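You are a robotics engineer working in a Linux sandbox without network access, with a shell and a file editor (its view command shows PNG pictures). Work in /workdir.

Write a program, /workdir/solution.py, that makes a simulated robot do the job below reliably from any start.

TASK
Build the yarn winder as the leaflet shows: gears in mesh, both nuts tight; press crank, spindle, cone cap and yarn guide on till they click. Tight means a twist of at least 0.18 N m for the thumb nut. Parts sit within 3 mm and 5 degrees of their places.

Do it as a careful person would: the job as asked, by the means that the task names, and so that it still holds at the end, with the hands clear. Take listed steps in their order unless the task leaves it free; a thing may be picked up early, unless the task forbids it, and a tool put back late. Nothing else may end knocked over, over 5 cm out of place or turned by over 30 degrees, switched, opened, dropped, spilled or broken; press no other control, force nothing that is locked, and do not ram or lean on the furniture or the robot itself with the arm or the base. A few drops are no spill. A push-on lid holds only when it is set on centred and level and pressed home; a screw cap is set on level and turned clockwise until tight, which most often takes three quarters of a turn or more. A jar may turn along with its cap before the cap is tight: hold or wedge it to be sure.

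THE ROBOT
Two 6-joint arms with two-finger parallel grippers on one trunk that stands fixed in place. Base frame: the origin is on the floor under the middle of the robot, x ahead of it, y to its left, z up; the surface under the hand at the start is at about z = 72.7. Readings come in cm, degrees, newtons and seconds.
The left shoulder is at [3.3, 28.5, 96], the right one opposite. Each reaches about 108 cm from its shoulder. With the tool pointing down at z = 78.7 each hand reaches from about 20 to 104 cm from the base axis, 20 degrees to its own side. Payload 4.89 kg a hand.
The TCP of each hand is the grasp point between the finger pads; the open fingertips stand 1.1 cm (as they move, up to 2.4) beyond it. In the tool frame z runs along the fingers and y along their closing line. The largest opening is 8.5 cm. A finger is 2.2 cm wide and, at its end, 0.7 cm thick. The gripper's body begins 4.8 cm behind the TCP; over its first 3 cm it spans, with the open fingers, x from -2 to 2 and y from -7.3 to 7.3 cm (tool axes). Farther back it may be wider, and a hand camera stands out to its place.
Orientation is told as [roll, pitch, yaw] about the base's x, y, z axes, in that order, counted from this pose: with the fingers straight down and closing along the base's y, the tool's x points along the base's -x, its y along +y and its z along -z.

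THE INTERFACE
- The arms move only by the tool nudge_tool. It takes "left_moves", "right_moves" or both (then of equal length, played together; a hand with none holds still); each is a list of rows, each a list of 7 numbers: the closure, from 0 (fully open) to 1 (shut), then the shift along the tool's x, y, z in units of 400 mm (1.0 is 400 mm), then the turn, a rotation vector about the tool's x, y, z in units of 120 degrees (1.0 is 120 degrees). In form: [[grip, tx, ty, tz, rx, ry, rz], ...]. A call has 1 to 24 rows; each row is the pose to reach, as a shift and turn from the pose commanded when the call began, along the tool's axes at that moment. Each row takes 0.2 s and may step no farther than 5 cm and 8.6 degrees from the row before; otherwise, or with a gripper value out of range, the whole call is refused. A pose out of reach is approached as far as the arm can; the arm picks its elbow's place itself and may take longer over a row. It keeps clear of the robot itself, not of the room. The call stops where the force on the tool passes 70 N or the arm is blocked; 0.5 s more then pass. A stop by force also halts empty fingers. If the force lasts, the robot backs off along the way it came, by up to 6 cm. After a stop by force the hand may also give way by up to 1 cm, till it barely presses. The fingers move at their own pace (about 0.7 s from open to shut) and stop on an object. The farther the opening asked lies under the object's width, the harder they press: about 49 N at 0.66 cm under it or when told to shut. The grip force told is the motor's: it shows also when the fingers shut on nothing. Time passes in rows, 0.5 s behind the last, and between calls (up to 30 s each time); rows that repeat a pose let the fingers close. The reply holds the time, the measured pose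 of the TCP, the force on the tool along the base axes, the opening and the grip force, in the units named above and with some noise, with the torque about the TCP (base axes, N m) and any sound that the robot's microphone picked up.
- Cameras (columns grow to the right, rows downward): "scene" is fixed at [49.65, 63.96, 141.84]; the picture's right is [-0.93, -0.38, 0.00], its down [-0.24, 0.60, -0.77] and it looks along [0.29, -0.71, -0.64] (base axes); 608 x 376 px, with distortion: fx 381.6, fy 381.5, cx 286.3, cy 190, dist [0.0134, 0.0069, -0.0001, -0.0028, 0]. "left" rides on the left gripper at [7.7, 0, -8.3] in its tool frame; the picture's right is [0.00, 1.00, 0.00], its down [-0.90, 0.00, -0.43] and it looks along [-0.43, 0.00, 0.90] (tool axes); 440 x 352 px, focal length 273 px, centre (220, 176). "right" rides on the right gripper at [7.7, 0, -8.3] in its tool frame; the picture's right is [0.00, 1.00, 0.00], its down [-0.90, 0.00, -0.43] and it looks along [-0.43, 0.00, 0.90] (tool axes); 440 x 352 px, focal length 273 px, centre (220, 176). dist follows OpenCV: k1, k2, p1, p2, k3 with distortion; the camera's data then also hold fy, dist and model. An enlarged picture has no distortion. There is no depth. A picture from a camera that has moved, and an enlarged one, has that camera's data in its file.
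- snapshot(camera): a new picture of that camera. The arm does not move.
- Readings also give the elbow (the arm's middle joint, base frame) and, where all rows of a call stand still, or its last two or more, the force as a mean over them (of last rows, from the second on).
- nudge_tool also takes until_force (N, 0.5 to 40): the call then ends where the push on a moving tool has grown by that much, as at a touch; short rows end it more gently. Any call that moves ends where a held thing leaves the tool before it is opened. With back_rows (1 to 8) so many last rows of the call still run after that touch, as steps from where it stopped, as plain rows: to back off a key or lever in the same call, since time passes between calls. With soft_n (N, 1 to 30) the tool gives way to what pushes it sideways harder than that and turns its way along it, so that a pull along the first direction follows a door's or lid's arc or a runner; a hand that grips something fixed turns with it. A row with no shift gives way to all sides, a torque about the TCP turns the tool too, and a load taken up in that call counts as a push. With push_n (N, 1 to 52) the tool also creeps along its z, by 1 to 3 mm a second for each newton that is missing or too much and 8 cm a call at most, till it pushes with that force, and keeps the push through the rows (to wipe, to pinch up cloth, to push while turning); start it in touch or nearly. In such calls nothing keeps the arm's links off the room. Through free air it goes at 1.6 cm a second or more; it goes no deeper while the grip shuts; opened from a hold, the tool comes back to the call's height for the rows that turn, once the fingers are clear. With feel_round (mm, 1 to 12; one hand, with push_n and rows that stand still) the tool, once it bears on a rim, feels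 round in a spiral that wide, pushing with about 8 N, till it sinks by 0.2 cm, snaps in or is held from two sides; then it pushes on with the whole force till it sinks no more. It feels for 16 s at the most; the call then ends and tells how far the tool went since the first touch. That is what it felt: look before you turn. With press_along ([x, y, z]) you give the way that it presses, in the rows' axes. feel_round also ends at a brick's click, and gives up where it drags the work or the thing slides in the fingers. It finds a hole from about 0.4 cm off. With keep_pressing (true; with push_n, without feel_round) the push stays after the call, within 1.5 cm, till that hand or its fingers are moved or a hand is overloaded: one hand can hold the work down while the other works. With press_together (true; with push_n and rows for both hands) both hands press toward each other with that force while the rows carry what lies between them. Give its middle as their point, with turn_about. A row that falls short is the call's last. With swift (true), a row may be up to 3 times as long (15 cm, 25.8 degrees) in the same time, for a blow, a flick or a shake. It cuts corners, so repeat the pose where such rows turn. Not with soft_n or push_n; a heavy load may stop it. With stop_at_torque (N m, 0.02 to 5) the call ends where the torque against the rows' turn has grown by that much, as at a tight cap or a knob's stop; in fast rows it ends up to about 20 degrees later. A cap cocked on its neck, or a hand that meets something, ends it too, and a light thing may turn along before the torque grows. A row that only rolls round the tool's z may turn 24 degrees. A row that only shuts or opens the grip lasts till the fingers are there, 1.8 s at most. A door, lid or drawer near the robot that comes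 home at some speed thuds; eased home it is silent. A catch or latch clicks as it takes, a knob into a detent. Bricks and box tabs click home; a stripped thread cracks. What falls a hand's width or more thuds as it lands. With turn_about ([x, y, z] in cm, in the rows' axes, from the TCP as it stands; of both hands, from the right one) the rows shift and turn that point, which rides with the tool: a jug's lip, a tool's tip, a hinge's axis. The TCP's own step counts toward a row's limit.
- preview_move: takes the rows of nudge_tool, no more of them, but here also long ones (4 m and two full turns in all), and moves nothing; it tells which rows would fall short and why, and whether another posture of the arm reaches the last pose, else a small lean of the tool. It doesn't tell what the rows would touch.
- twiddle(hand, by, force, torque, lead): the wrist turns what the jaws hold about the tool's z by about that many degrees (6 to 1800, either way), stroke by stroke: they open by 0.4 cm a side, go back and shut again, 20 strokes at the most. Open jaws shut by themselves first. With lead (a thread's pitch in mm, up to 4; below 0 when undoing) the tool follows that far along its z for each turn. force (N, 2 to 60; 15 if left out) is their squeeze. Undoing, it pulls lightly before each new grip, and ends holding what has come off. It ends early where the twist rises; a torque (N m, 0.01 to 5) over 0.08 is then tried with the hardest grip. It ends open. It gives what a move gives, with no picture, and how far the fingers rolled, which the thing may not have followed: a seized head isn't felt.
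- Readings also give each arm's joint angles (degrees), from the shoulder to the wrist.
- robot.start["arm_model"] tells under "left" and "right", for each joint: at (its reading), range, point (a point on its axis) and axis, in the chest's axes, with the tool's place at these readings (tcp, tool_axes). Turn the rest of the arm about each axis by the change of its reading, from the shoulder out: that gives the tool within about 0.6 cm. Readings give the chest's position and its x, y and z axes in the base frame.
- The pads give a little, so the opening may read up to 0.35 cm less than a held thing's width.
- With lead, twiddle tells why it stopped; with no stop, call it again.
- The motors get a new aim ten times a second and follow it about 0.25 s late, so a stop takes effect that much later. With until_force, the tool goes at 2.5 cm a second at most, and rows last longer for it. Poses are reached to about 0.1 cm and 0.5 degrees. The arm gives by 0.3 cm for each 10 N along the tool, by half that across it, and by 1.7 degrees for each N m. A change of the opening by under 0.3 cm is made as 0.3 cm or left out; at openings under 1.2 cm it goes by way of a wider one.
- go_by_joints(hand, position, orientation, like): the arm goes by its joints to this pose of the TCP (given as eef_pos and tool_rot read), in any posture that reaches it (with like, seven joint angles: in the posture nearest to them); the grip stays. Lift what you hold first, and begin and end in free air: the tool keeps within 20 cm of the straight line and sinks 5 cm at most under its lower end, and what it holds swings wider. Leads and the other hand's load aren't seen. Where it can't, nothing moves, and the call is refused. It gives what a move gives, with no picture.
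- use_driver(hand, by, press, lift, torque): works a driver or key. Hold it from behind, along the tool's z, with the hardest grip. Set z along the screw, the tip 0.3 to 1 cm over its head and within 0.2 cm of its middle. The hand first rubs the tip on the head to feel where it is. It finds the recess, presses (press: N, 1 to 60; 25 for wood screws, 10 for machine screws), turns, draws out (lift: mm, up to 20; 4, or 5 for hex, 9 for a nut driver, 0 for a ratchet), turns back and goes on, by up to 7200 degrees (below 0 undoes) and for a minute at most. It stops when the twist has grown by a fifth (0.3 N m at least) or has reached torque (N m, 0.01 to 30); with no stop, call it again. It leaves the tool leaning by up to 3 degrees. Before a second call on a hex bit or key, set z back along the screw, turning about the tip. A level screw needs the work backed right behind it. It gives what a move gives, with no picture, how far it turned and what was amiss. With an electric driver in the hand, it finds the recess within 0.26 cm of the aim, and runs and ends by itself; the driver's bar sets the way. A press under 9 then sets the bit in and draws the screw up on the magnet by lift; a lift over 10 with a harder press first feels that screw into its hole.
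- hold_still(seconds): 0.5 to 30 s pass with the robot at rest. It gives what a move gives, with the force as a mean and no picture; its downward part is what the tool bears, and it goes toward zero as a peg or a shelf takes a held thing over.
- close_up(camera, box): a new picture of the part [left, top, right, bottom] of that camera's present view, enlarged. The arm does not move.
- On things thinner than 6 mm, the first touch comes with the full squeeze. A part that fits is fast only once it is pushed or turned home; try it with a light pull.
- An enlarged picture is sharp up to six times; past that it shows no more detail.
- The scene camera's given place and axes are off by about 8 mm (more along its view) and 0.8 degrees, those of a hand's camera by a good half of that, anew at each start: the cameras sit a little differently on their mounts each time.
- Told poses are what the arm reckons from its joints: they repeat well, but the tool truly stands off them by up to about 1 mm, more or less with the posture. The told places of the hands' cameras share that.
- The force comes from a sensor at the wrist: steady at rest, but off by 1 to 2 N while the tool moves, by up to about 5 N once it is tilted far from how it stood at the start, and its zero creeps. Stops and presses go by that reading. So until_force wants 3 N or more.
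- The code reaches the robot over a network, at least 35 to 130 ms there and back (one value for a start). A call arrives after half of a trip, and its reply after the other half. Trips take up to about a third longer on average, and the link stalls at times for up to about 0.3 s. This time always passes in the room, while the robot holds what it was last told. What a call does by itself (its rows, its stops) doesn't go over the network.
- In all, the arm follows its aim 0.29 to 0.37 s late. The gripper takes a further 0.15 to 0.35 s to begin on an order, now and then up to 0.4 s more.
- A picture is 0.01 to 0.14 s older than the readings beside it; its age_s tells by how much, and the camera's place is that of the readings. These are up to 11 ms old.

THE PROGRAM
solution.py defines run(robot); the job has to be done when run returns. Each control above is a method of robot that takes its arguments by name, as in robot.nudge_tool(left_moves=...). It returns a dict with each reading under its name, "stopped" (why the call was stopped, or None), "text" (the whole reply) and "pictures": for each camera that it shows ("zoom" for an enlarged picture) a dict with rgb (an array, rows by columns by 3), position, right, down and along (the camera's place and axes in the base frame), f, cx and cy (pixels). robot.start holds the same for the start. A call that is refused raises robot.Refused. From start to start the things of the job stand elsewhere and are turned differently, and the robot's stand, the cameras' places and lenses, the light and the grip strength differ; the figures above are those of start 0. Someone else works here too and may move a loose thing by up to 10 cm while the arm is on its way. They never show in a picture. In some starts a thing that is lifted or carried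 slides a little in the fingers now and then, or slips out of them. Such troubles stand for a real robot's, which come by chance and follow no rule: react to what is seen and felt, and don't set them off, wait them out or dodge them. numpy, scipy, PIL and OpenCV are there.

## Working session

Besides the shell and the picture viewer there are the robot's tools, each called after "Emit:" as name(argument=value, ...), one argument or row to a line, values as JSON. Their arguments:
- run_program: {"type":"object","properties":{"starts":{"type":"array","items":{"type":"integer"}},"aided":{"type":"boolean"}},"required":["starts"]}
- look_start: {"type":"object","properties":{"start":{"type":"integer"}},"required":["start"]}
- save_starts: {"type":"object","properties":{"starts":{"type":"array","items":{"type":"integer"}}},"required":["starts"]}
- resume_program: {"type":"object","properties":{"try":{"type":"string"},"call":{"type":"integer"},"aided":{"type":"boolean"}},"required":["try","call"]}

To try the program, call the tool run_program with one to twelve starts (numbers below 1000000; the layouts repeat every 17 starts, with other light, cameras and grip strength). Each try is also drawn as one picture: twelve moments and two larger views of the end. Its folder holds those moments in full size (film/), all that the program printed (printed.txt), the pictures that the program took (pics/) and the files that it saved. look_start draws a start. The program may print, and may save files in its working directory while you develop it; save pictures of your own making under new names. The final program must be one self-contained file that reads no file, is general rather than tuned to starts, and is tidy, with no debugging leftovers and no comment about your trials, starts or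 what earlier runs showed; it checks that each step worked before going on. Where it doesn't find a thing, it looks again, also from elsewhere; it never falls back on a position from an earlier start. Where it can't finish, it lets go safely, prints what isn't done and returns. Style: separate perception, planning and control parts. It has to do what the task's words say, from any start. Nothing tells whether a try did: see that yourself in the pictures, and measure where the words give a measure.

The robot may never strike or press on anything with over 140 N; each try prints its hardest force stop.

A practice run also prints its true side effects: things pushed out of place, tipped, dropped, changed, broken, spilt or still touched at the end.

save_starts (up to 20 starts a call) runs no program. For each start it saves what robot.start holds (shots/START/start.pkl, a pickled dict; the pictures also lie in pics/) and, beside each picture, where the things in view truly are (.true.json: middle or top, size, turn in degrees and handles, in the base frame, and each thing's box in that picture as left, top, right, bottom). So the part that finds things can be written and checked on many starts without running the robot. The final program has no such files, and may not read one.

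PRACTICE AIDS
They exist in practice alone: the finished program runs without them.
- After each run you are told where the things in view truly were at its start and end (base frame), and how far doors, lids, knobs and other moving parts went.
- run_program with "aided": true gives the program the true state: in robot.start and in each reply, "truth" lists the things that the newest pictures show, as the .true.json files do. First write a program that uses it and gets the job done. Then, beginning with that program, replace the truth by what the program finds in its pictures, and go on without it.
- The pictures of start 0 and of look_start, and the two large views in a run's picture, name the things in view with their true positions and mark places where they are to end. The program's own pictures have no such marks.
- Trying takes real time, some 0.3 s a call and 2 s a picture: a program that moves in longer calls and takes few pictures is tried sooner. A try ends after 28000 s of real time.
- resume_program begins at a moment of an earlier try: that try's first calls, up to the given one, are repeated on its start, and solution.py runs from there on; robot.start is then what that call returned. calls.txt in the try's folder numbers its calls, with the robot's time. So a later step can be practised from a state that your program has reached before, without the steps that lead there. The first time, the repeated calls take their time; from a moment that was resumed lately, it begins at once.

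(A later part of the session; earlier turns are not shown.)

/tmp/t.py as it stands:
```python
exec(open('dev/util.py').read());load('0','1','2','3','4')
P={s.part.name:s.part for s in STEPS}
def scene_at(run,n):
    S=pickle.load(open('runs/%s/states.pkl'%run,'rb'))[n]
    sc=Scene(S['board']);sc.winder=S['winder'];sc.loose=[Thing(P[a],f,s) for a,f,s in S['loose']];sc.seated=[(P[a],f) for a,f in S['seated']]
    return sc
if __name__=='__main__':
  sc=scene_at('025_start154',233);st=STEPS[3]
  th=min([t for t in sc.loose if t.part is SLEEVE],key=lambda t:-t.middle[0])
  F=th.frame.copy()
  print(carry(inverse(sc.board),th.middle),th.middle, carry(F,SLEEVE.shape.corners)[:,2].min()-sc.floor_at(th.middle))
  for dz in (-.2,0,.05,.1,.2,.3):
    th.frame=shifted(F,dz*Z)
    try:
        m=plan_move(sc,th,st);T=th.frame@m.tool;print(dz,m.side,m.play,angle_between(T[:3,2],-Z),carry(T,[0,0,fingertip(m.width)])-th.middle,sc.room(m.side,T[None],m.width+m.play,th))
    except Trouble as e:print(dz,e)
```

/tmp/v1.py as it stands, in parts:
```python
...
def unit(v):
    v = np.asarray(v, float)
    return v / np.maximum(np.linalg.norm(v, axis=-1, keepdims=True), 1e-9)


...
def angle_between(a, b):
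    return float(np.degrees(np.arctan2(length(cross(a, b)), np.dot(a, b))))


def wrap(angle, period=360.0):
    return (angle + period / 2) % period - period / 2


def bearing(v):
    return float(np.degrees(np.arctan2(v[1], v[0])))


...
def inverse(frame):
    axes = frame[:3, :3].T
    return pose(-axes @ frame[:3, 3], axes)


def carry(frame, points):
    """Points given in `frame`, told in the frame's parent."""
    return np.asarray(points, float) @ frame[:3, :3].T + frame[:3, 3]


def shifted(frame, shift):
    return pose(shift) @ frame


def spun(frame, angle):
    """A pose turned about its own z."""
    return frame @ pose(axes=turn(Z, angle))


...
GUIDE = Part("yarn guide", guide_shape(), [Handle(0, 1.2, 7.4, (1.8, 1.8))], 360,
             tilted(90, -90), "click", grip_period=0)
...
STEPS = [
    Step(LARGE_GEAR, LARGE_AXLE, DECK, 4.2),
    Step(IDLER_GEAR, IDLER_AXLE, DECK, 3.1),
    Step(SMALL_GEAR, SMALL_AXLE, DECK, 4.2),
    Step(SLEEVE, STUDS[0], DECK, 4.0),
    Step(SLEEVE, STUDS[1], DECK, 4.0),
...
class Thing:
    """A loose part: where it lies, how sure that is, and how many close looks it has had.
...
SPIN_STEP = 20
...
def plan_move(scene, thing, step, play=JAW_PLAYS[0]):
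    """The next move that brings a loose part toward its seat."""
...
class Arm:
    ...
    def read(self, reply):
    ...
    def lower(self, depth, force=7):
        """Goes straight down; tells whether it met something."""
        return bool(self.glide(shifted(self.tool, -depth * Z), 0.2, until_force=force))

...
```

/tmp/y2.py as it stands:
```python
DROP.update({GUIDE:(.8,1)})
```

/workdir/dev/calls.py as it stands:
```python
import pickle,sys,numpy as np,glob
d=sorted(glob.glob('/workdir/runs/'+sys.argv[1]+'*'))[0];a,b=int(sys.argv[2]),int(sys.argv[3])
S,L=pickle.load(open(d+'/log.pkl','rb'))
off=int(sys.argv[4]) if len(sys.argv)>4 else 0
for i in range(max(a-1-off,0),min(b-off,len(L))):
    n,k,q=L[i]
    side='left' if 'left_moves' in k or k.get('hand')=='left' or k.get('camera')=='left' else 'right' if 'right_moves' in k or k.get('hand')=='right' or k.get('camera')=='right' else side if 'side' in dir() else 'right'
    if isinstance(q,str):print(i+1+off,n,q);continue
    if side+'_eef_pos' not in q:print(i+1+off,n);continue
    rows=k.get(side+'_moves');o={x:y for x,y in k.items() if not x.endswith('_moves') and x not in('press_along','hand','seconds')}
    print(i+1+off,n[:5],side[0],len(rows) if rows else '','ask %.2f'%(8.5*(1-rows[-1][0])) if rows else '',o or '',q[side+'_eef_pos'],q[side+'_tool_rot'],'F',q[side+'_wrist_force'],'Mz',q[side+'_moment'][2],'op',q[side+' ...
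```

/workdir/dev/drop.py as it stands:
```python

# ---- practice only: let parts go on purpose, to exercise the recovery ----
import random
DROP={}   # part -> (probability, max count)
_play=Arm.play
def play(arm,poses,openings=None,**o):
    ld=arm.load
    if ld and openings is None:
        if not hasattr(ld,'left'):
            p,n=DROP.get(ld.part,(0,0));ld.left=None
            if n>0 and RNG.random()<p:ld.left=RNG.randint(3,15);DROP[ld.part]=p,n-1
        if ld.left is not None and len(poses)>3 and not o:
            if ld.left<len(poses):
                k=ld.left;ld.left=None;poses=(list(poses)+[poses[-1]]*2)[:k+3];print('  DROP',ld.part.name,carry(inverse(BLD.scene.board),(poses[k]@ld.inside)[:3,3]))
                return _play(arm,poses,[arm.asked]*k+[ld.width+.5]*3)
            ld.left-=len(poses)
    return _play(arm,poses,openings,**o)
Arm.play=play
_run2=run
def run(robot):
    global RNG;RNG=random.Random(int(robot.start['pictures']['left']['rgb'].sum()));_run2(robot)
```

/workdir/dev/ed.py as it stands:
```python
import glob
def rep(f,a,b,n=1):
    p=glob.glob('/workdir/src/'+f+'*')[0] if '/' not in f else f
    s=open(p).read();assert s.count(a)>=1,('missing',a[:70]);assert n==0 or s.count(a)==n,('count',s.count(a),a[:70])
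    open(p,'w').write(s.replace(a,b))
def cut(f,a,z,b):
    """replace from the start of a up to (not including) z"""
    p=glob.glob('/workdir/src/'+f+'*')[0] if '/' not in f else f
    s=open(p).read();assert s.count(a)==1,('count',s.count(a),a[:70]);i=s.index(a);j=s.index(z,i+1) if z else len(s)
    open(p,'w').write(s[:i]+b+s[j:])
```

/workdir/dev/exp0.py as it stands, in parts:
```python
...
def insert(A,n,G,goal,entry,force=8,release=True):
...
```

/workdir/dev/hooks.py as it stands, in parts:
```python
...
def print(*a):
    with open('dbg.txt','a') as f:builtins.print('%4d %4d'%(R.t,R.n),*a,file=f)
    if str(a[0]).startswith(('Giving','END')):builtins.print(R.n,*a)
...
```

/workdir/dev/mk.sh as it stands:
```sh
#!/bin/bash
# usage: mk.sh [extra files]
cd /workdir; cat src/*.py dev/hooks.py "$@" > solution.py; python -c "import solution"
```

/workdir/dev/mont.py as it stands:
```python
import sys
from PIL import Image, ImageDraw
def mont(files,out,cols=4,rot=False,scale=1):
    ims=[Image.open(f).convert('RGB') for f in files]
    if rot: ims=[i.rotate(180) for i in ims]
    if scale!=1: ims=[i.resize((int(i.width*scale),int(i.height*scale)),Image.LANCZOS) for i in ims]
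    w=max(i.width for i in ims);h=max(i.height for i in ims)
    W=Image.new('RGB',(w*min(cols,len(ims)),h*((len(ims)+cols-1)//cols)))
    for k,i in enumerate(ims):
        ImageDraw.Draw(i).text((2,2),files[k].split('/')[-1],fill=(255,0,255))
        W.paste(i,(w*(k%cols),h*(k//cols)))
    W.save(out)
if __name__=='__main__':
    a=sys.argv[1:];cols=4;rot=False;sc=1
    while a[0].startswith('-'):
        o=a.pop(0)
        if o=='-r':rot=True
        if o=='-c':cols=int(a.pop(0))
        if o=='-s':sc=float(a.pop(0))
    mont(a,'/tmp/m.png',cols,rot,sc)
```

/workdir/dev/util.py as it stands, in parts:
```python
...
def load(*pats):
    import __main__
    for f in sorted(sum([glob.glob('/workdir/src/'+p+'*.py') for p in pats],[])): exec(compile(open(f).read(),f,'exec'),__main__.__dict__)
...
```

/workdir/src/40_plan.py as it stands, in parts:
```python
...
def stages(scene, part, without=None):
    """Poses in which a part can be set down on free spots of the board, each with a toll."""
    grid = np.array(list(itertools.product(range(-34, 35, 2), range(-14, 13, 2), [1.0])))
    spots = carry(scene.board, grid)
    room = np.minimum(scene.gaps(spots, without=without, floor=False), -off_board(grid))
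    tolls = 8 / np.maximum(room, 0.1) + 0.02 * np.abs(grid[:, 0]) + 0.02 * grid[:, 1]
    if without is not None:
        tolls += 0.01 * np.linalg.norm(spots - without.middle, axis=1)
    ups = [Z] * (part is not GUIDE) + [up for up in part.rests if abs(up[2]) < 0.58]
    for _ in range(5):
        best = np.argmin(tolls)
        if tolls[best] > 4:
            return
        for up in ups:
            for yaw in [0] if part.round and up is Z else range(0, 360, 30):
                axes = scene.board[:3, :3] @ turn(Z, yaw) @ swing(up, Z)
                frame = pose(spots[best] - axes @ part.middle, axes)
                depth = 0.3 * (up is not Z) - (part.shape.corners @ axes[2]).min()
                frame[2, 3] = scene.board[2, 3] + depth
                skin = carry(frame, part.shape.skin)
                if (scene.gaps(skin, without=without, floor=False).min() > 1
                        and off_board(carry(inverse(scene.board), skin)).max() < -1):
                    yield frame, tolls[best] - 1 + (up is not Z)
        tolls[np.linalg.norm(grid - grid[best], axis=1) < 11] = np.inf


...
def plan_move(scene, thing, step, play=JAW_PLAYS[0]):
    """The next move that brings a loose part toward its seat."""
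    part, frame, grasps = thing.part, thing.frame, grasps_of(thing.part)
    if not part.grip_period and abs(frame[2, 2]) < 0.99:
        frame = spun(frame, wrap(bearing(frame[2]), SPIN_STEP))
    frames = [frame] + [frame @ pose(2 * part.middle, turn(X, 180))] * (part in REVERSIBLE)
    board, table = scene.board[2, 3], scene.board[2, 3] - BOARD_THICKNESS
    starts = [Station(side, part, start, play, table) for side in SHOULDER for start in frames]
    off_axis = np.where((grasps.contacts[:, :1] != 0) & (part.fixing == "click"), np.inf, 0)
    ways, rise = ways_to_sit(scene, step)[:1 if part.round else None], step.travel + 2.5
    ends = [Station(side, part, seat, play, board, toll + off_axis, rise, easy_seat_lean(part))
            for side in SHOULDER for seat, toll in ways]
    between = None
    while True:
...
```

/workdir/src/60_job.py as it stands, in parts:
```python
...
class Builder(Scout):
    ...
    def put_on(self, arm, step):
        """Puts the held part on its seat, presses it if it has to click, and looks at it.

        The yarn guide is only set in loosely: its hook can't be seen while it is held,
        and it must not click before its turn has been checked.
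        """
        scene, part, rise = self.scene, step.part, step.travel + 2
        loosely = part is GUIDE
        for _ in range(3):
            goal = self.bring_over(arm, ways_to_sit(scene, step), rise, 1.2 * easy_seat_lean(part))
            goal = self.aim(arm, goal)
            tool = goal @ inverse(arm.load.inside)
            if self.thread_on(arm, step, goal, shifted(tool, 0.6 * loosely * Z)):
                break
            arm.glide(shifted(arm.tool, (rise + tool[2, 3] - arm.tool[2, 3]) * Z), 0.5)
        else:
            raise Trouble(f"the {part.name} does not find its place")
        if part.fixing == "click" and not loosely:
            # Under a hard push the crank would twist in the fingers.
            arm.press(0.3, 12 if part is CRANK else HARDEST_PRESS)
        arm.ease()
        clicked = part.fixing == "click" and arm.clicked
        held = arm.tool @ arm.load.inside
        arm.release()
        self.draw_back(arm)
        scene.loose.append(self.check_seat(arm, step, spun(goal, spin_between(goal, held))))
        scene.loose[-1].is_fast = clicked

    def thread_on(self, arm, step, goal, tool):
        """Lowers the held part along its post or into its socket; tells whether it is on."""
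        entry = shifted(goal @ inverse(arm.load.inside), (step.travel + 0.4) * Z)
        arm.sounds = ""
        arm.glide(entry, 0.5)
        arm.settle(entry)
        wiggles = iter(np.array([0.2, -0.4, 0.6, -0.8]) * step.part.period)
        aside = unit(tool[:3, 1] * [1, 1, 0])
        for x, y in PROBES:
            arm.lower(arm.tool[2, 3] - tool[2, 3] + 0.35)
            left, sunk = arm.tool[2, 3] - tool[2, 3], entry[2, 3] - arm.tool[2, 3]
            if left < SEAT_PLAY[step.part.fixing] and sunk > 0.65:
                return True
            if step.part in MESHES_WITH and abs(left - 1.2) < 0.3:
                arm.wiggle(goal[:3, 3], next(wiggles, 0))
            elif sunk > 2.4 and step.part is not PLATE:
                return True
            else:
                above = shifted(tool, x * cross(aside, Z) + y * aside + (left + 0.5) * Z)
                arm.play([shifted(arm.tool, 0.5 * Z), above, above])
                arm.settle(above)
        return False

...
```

```bash
cd /workdir && awk '/STEP yarn guide/{f=1} f' runs/026_start46/dbg.txt | grep -v " base \[" | cut -c1-170 | sed -n 9,30p;  python dev/calls.py 026_start60 717 727 | cut -c1-220; python dev/calls.py 026_start46 724 734 | cut -c1-220; python dev/mont.py -c 4 runs/026_start60/o_07{16,27,51}*guide* runs/026_start46/o_07[23]*_{held,seat}*guide* runs/026_start46/o_0762*
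```

```text
1094  636   holder yarn guide 0.23 at [33.   11.17  0.21] tilt 0.0 | err [ -8.63 -65.69   6.03] truetilt 90 dyaw -86.2
1124  646   examine yarn guide 0.41 at [ 2.33 22.2   5.33] tilt 147.4 | err [  8.44 -37.75  -1.14] truetilt 90 dyaw 156.0
1124  646  surveyed [34. 11.] 1 4 pics 157
1149  655   examine yarn guide 0.20 at [-3.71 16.71  3.43] tilt 100.4 | err [  1.5  -36.11   1.37] truetilt 90 dyaw 6.0
1149  655  surveyed [29.  6.] 1 3 pics 162
1160  661  surveyed [ 29. -12.] 1 3 pics 166
1182  669   note yarn guide 0.68 at [-39.58  12.16   4.74] tilt 111.1 | err [-0.72  0.25  1.47] truetilt 90 dyaw -179.6 
1182  669  surveyed [-29.   6.] 1 3 pics 170
1182  669   plan yarn guide left lean 54 w 1.8+1.2 seat
1207  676   examine yarn guide 0.71 at [-40.05  14.15   0.71] tilt 88.5 | err [0.02 0.19 0.02] truetilt 90 dyaw 0.3
1207  676   plan yarn guide left lean 28 w 1.8+1.2 seat
1221  683   examine yarn guide 0.66 at [-40.04  14.15   0.73] tilt 88.5 | err [0.02 0.18 0.04] truetilt 90 dyaw -179.7
1233  685   grip 1.78 23.6 [ 0.02 -0.03 -0.01]
1244  690   held yarn guide  0.74 [-0.07  0.03  0.04] [-0.05  0.01 -0.66]  err [-0.    0.05 -0.13] truetilt 1 dyaw 177.8
1244  691   aim [-0.33  0.09 -0.06] 0.61 592
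1274  711   threaded False [-0.02 -0.01  0.91] [ 1.  -0.5 -0.1]
1278  715   held yarn guide  0.64 [-0.   -0.02  0.05] [0.03 0.11 0.32]  err [ 0.04  0.09 -0.18] truetilt 4 dyaw 177.9
1278  716   aim [ 0.02  0.01 -0.03] 0.63 607
1301  730   threaded True [ 0.43 -0.17  0.34] [0.5 0.3 1.1]
1305  734   seat yarn guide 0.12 at [11.8   0.01  1.37] tilt 1.1 | err [-9.18  0.85  5.7 ] truetilt 104 dyaw -142.1
1305  734 Trying again, as the yarn guide is not seen on its place.
1333  746   seat yarn guide 0.21 at [11.76 -0.01  1.33] tilt 1.4 | err [-8.88  0.71  5.68] truetilt 104 dyaw -161.3
717 close_up
718 nudge r 4 ask 1.14  [83.69, -15.7, 85.23] [-1.1, -44.7, -12.4] F [-3.4, -3.8, 0.6] Mz 0.43 op 1.81 34.9   
719 nudge r 7 ask 1.14 {'until_force': 7} [83.71, -15.72, 84.6] [-1.0, -45.1, -12.5] F [-3.4, -4.2, 1.2] Mz 0.45 op 1.81 34.6 ): the force on the tool changed by as much as was asked; the   
720 nudge r 3 ask 1.14  [83.82, -15.68, 85.04] [-0.8, -44.4, -12.7] F [-3.4, -3.7, -0.2] Mz 0.39 op 1.81 34.1   
721 nudge r 1 ask 1.14  [83.85, -15.69, 85.16] [-0.4, -44.8, -13.0] F [-3.4, -3.7, -0.1] Mz 0.4 op 1.81 34.8   
722 nudge r 1 ask 1.14  [83.83, -15.69, 85.05] [-1.0, -45.1, -12.6] F [-3.3, -4.0, 0.2] Mz 0.42 op 1.81 35.4   
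723 nudge r 6 ask 1.14 {'until_force': 7} [83.87, -15.73, 84.56] [-1.0, -45.3, -12.6] F [-3.2, -3.7, 0.9] Mz 0.42 op 1.81 34.8 ): the force on the tool changed by as much as was asked; the   
724 nudge r 1 ask 3.00  [83.87, -15.73, 84.56] [-1.0, -45.3, -12.6] F [-3.5, -3.7, 0.8] Mz 0.41 op 3.04 0.1   
725 nudge r 7 ask 3.00  [78.37, -14.39, 90.23] [-0.7, -44.8, -12.7] F [-3.2, -4.0, 0.2] Mz 0.42 op 3.04 0.0   
726 hold_ r    [78.39, -14.39, 90.24] [-0.7, -44.8, -12.7] F [-3.2, -4.1, 0.3] Mz 0.42 op 3.04 0.0   
727 close_up
724 nudge l 7 ask 1.14 {'until_force': 7} [76.12, -6.64, 82.58] [0.6, -60.3, -22.2] F [1.8, 1.1, 1.6] Mz -0.15 op 1.78 23.4 : the force on the tool changed by as much as was asked; the c  
725 nudge l 3 ask 1.14  [76.07, -7.02, 83.03] [0.8, -59.5, -21.9] F [1.5, -0.2, 2.1] Mz 0.01 op 1.78 23.7   
726 nudge l 1 ask 1.14  [75.96, -7.03, 83.1] [0.7, -60.3, -21.8] F [1.4, 0.4, 1.2] Mz -0.06 op 1.78 23.5   
727 nudge l 7 ask 1.14 {'until_force': 7} [75.95, -7.04, 82.59] [0.7, -60.3, -21.8] F [2.0, 0.8, 2.5] Mz -0.15 op 1.78 23.5 : the force on the tool changed by as much as was asked; the c  
728 nudge l 3 ask 1.14  [76.51, -6.98, 83.04] [0.7, -60.2, -21.8] F [1.1, 0.9, 1.3] Mz -0.11 op 1.78 23.6   
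729 nudge l 1 ask 1.14  [76.48, -6.97, 83.12] [0.0, -59.8, -21.7] F [1.4, 1.6, 2.0] Mz -0.19 op 1.78 23.5   
730 nudge l 7 ask 1.14 {'until_force': 7} [76.5, -7.01, 82.54] [0.0, -60.5, -21.6] F [2.3, 0.6, 1.7] Mz -0.12 op 1.78 23.7 : the force on the tool changed by as much as was asked; the c  
731 nudge l 1 ask 3.00  [76.5, -7.02, 82.55] [0.7, -60.2, -22.3] F [1.3, 1.0, 0.7] Mz -0.12 op 2.97 0.1   
732 nudge l 7 ask 3.00  [70.05, -4.45, 86.58] [0.7, -60.2, -22.3] F [1.6, 0.3, 2.1] Mz -0.08 op 2.97 0.1   
733 hold_ l    [70.06, -4.46, 86.57] [0.7, -60.2, -22.3] F [1.3, 0.3, 2.1] Mz -0.05 op 2.97 0.0   
734 close_upTraceback (most recent call last):
  File "/workdir/dev/mont.py", line 20, in <module>
    mont(a,'/tmp/m.png',cols,rot,sc)
    ~~~~^^^^^^^^^^^^^^^^^^^^^^^^^^^^
  File "/workdir/dev/mont.py", line 4, in mont
    ims=[Image.open(f).convert('RGB') for f in files]
         ~~~~~~~~~~^^^
    fp = builtins.open(filename, "rb")
FileNotFoundError: [Errno 2] No such file or directory: 'runs/026_start46/o_07[23]*_held*guide*'
```

View /tmp/m.png

```text
The path /tmp/m.png does not exist. Please provide a valid path.
```

```bash
cd /workdir && python dev/mont.py -c 4 runs/026_start60/o_07{16,27,51}*guide* runs/026_start46/o_0715* runs/026_start46/o_0734* runs/026_start46/o_0762*; grep -h -A2 "held yarn guide" runs/026_*/dbg.txt runs/020_*/dbg.txt | grep threaded
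```

```text
1246  726   threaded True [ 0.37 -0.14 -0.36] [1.1 0.2 0.5]
1302  759   threaded True [ 0.2  -0.02 -0.29] [-0.4 -0.4  0.5]
1503  859   threaded True [ 0.16  0.13 -0.34] [-0.5 -0.6  0.5]
1209  668   threaded True [-0.02  0.26 -0.34] [0.1 0.3 0.4]
1259  697   threaded True [-0.02  0.02 -0.39] [-0.7 -0.2 -0.5]
1274  711   threaded False [-0.02 -0.01  0.91] [ 1.  -0.5 -0.1]
1301  730   threaded True [ 0.43 -0.17  0.34] [0.5 0.3 1.1]
1586  867   threaded True [-0.01  0.2  -0.33] [0.5 0.6 0.6]
1285  720   threaded True [ 0.   -0.02 -0.35] [-0.5  1.5  0.5]
1333  748   threaded True [ 0.03 -0.06 -0.31] [-0.4  0.3  0.1]
1210  687   threaded True [-0.01 -0.   -0.24] [0.4 0.5 2.4]
1259  713   threaded True [-0.03  0.01 -0.34] [0.4 0.4 0.9]
1035  599   threaded True [-0.   -0.02 -0.4 ] [-0.1  0.1  0.1]
1084  628   threaded True [-0.03  0.01 -0.28] [ 0.3 -0.3  0.1]
1180  670   threaded True [ 0.04 -0.   -0.37] [-0.2  0.1  0.2]
1253  723   threaded True [ 0.19 -0.06  0.32] [0.3 0.3 0.6]
1241  694   threaded True [-0.06  0.02 -0.4 ] [-0.1 -0.4  0.1]
1205  690   threaded True [-0.07  0.19 -0.31] [-0.2  0.   0.3]
1257  717   threaded True [-0.01  0.02 -0.31] [-0.5 -0.4  0.9]
1152  664   threaded True [ 0.4  -0.15 -0.35] [ 0.1  0.  -0.4]
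1207  696   threaded True [ 0.24  0.02 -0.37] [0.6 0.1 0.3]
1553  881   threaded True [ 0.05  0.   -0.32] [ 0.1 -0.3  0.6]
1786  984   threaded True [-0.01  0.02 -0.42] [-0.3 -0.1  0.2]
1835 1011   threaded True [-0.01 -0.02 -0.36] [-0.3  0.8  0.3]
1885 1039   threaded True [-0.04  0.   -0.36] [ 0.4 -0.4  0.2]
1932 1065   threaded True [ 0.02  0.03 -0.32] [0.6 0.3 1.1]
1978 1092   threaded True [-0.02  0.06 -0.34] [-0.1 -0.5  0.5]
2026 1120   threaded True [ 0.04 -0.05 -0.43] [-0.5  0.3  0.9]
2081 1153   threaded True [-0.02  0.11 -0.37] [-0.1 -0.2  0.4]
1694  988   threaded True [ 0.06  0.2  -0.38] [0.6 0.1 0.6]
1744 1016   threaded True [ 0.02 -0.03 -0.31] [-0.4  0.   0.6]
1789 1042   threaded True [ 0.02 -0.03 -0.32] [-0.2 -0.1  2.1]
1835 1068   threaded True [ 0.02  0.   -0.37] [-1.7  0.3  0.2]
1881 1094   threaded True [ 0.    0.02 -0.31] [ 0.  -0.8  1.1]
1927 1121   threaded True [ 0.02 -0.06 -0.29] [-1.2  1.2  0.3]
1974 1149   threaded True [ 0.05 -0.03 -0.42] [0.3 0.5 1.3]
1280  763   threaded True [-0.02  0.01 -0.37] [0.4 0.3 0.2]
1380  806   threaded True [ 0.09  0.24 -0.37] [ 0.2 -0.4  0.2]
1438  839   threaded True [ 0.18  0.06 -0.38] [-0.1  0.1  0.7]
1838 1061   threaded True [ 0.18  0.1  -0.3 ] [-0.3 -0.5  0.2]
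1892 1088   threaded True [-0.01  0.06 -0.37] [0.5 0.  0.5]
1504  831   threaded True [ 0.    0.06 -0.27] [-0.1  0.1  0.2]
1560  860   threaded True [-0.   -0.03 -0.4 ] [-0.5 -0.2  0.5]
1538  907   threaded True [-0.03 -0.03 -0.37] [-0.3  0.1  0.2]
1344  749   threaded True [ 0.03 -0.01 -0.34] [-0.5  0.   0.2]
1339  793   threaded True [ 0.18  0.09 -0.39] [-0.2 -0.2 -0.2]
1380  819   threaded True [-0.04  0.   -0.32] [-0.2 -0.1  0.3]
```

View /tmp/m.png

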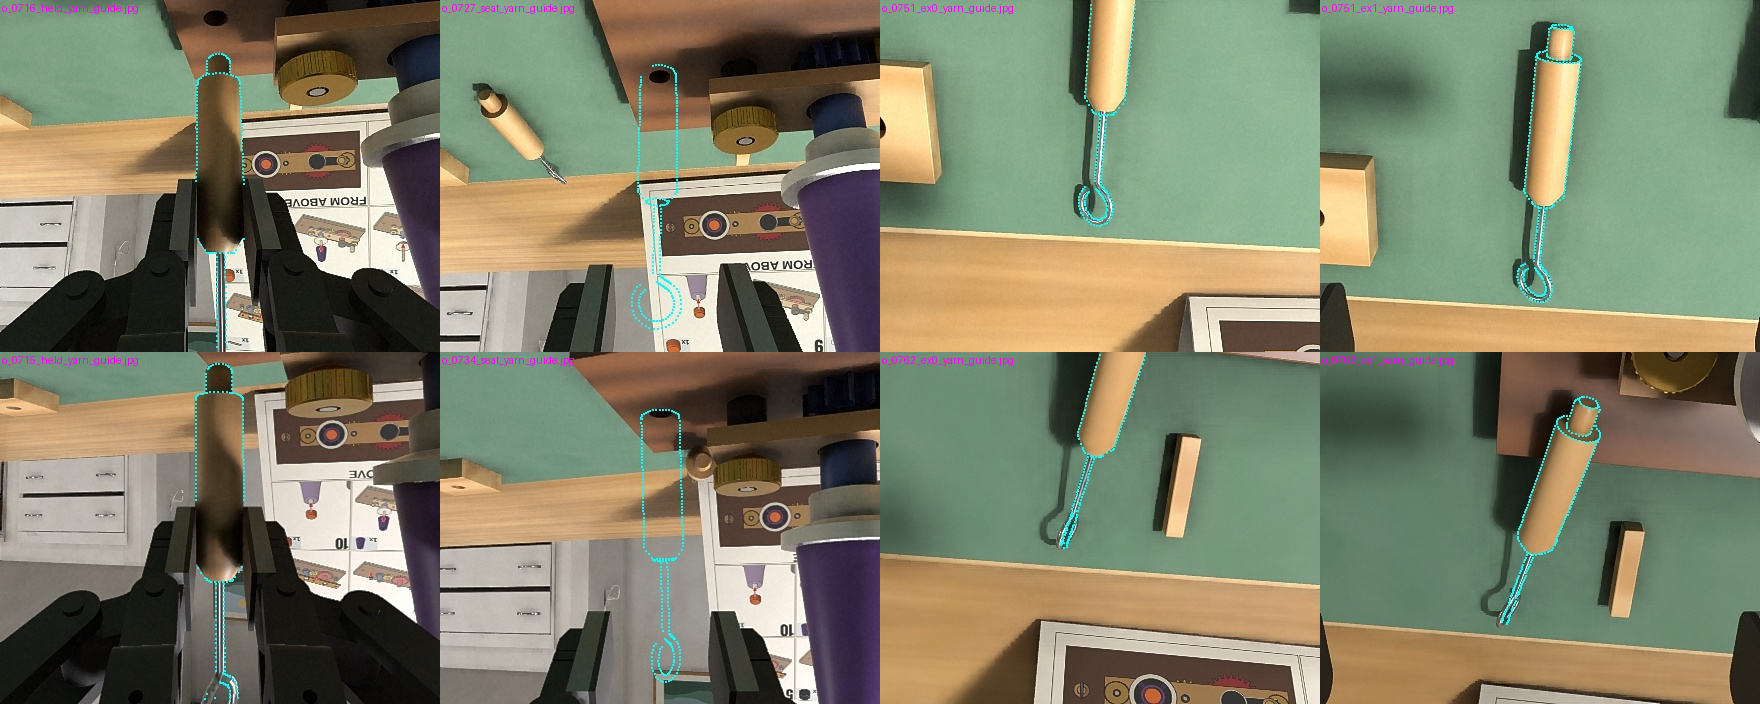

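```bash
cd /workdir && python - <<'E'
import sys; sys.path.insert(0,'dev')
from ed import *
rep('60',"""        loosely = part is GUIDE
""","")
rep('60',"""            if self.thread_on(arm, step, goal, shifted(tool, 0.6 * loosely * Z)):
""","""            if self.thread_on(arm, step, goal, tool):
""")
rep('60',"""        if part.fixing == "click" and not loosely:
""","""        if part.fixing == "click" and part is not GUIDE:
""")
rep('60',"""        entry = shifted(goal @ inverse(arm.load.inside), (step.travel + 0.4) * Z)
""","""        entry = shifted(tool, (step.travel + 0.4) * Z)
        lowest = tool[2, 3] + (0.25 if step.part is GUIDE else -0.35)
""")
rep('60',"""            arm.lower(arm.tool[2, 3] - tool[2, 3] + 0.35)
""","""            arm.lower(arm.tool[2, 3] - lowest)
""")
rep('40',"""    tolls = 8 / np.maximum(room, 0.1) + 0.02 * np.abs(grid[:, 0]) + 0.02 * grid[:, 1]
    if without is not None:
        tolls += 0.01 * np.linalg.norm(spots - without.middle, axis=1)
    ups = [Z] * (part is not GUIDE) + [up for up in part.rests if abs(up[2]) < 0.58]
""","""    tolls = 8 / np.maximum(room, 0.1) + 0.02 * np.abs(grid[:, 0]) + 0.02 * grid[:, 1]
    ups = [Z] * (part is not GUIDE) + [up for up in part.rests if abs(up[2]) < 0.58]
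    if without is not None:
        tolls += 0.01 * np.linalg.norm(spots - without.middle, axis=1)
        # The yarn guide can lie on any side, so also on the one that it lies on now.
        if part is GUIDE and abs(without.frame[2, 2]) < 0.9:
            ups.append(unit(without.frame[2, :3] * [1, 1, 0]))
""")
rep('40',"""        frame = spun(frame, wrap(bearing(frame[2]), SPIN_STEP))
""","""        frame = thing.frame = spun(frame, wrap(bearing(frame[2]), SPIN_STEP))
""")
E
cat > /tmp/t2.py <<'E'
__name__='x';exec(open('/tmp/t.py').read())
for run,n0,n in (('026_start60',658,751),('026_start60',658,764),('026_start46',None,762),('026_start46',None,775)):
    S=pickle.load(open('runs/%s/states.pkl'%run,'rb'));sc=scene_at(run,max(S))
    V,C=pickle.load(open('runs/%s/cases.pkl'%run,'rb'))
    F=[c for c in C if c[0]=='examine' and c[3][-1]==n][0][-1]
    th=Thing(GUIDE,F,1);sc.loose=[th]
    for k in range(4):
        t0=time.time()
        try:m=plan_move(sc,th,STEPS[-1])
        except Trouble as e:print(run,n,e);break
        T=th.frame@m.tool;print(run,n,m.side,round(angle_between(T[:3,2],-Z)),'seat' if m.stage is None else (carry(inverse(sc.board),m.stage[:3,3]),m.stage[:3,2]),round(time.time()-t0))
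        if m.stage is None:break
        th.frame=m.stage
E
python /tmp/t2.py
```

```text
026_start60 751 right 1 (array([ 13.713, -17.109,   1.196]), array([ 0.713, -0.701, -0.   ])) 10
026_start60 751 right 45 seat 7
026_start60 764 right 1 (array([ 13.713, -17.109,   1.196]), array([ 0.713, -0.701, -0.   ])) 9
026_start60 764 right 45 seat 7
026_start46 762 right 1 (array([ 16.842, -18.568,   1.193]), array([ 0.965, -0.264,  0.   ])) 5
026_start46 762 right 45 seat 1
026_start46 775 right 1 (array([ 16.842, -18.568,   1.193]), array([ 0.965, -0.264,  0.   ])) 5
026_start46 775 right 45 seat 1
```

```bash
cd /workdir && dev/mk.sh dev/drop.py /tmp/y2.py
```

```text
(no output)
```

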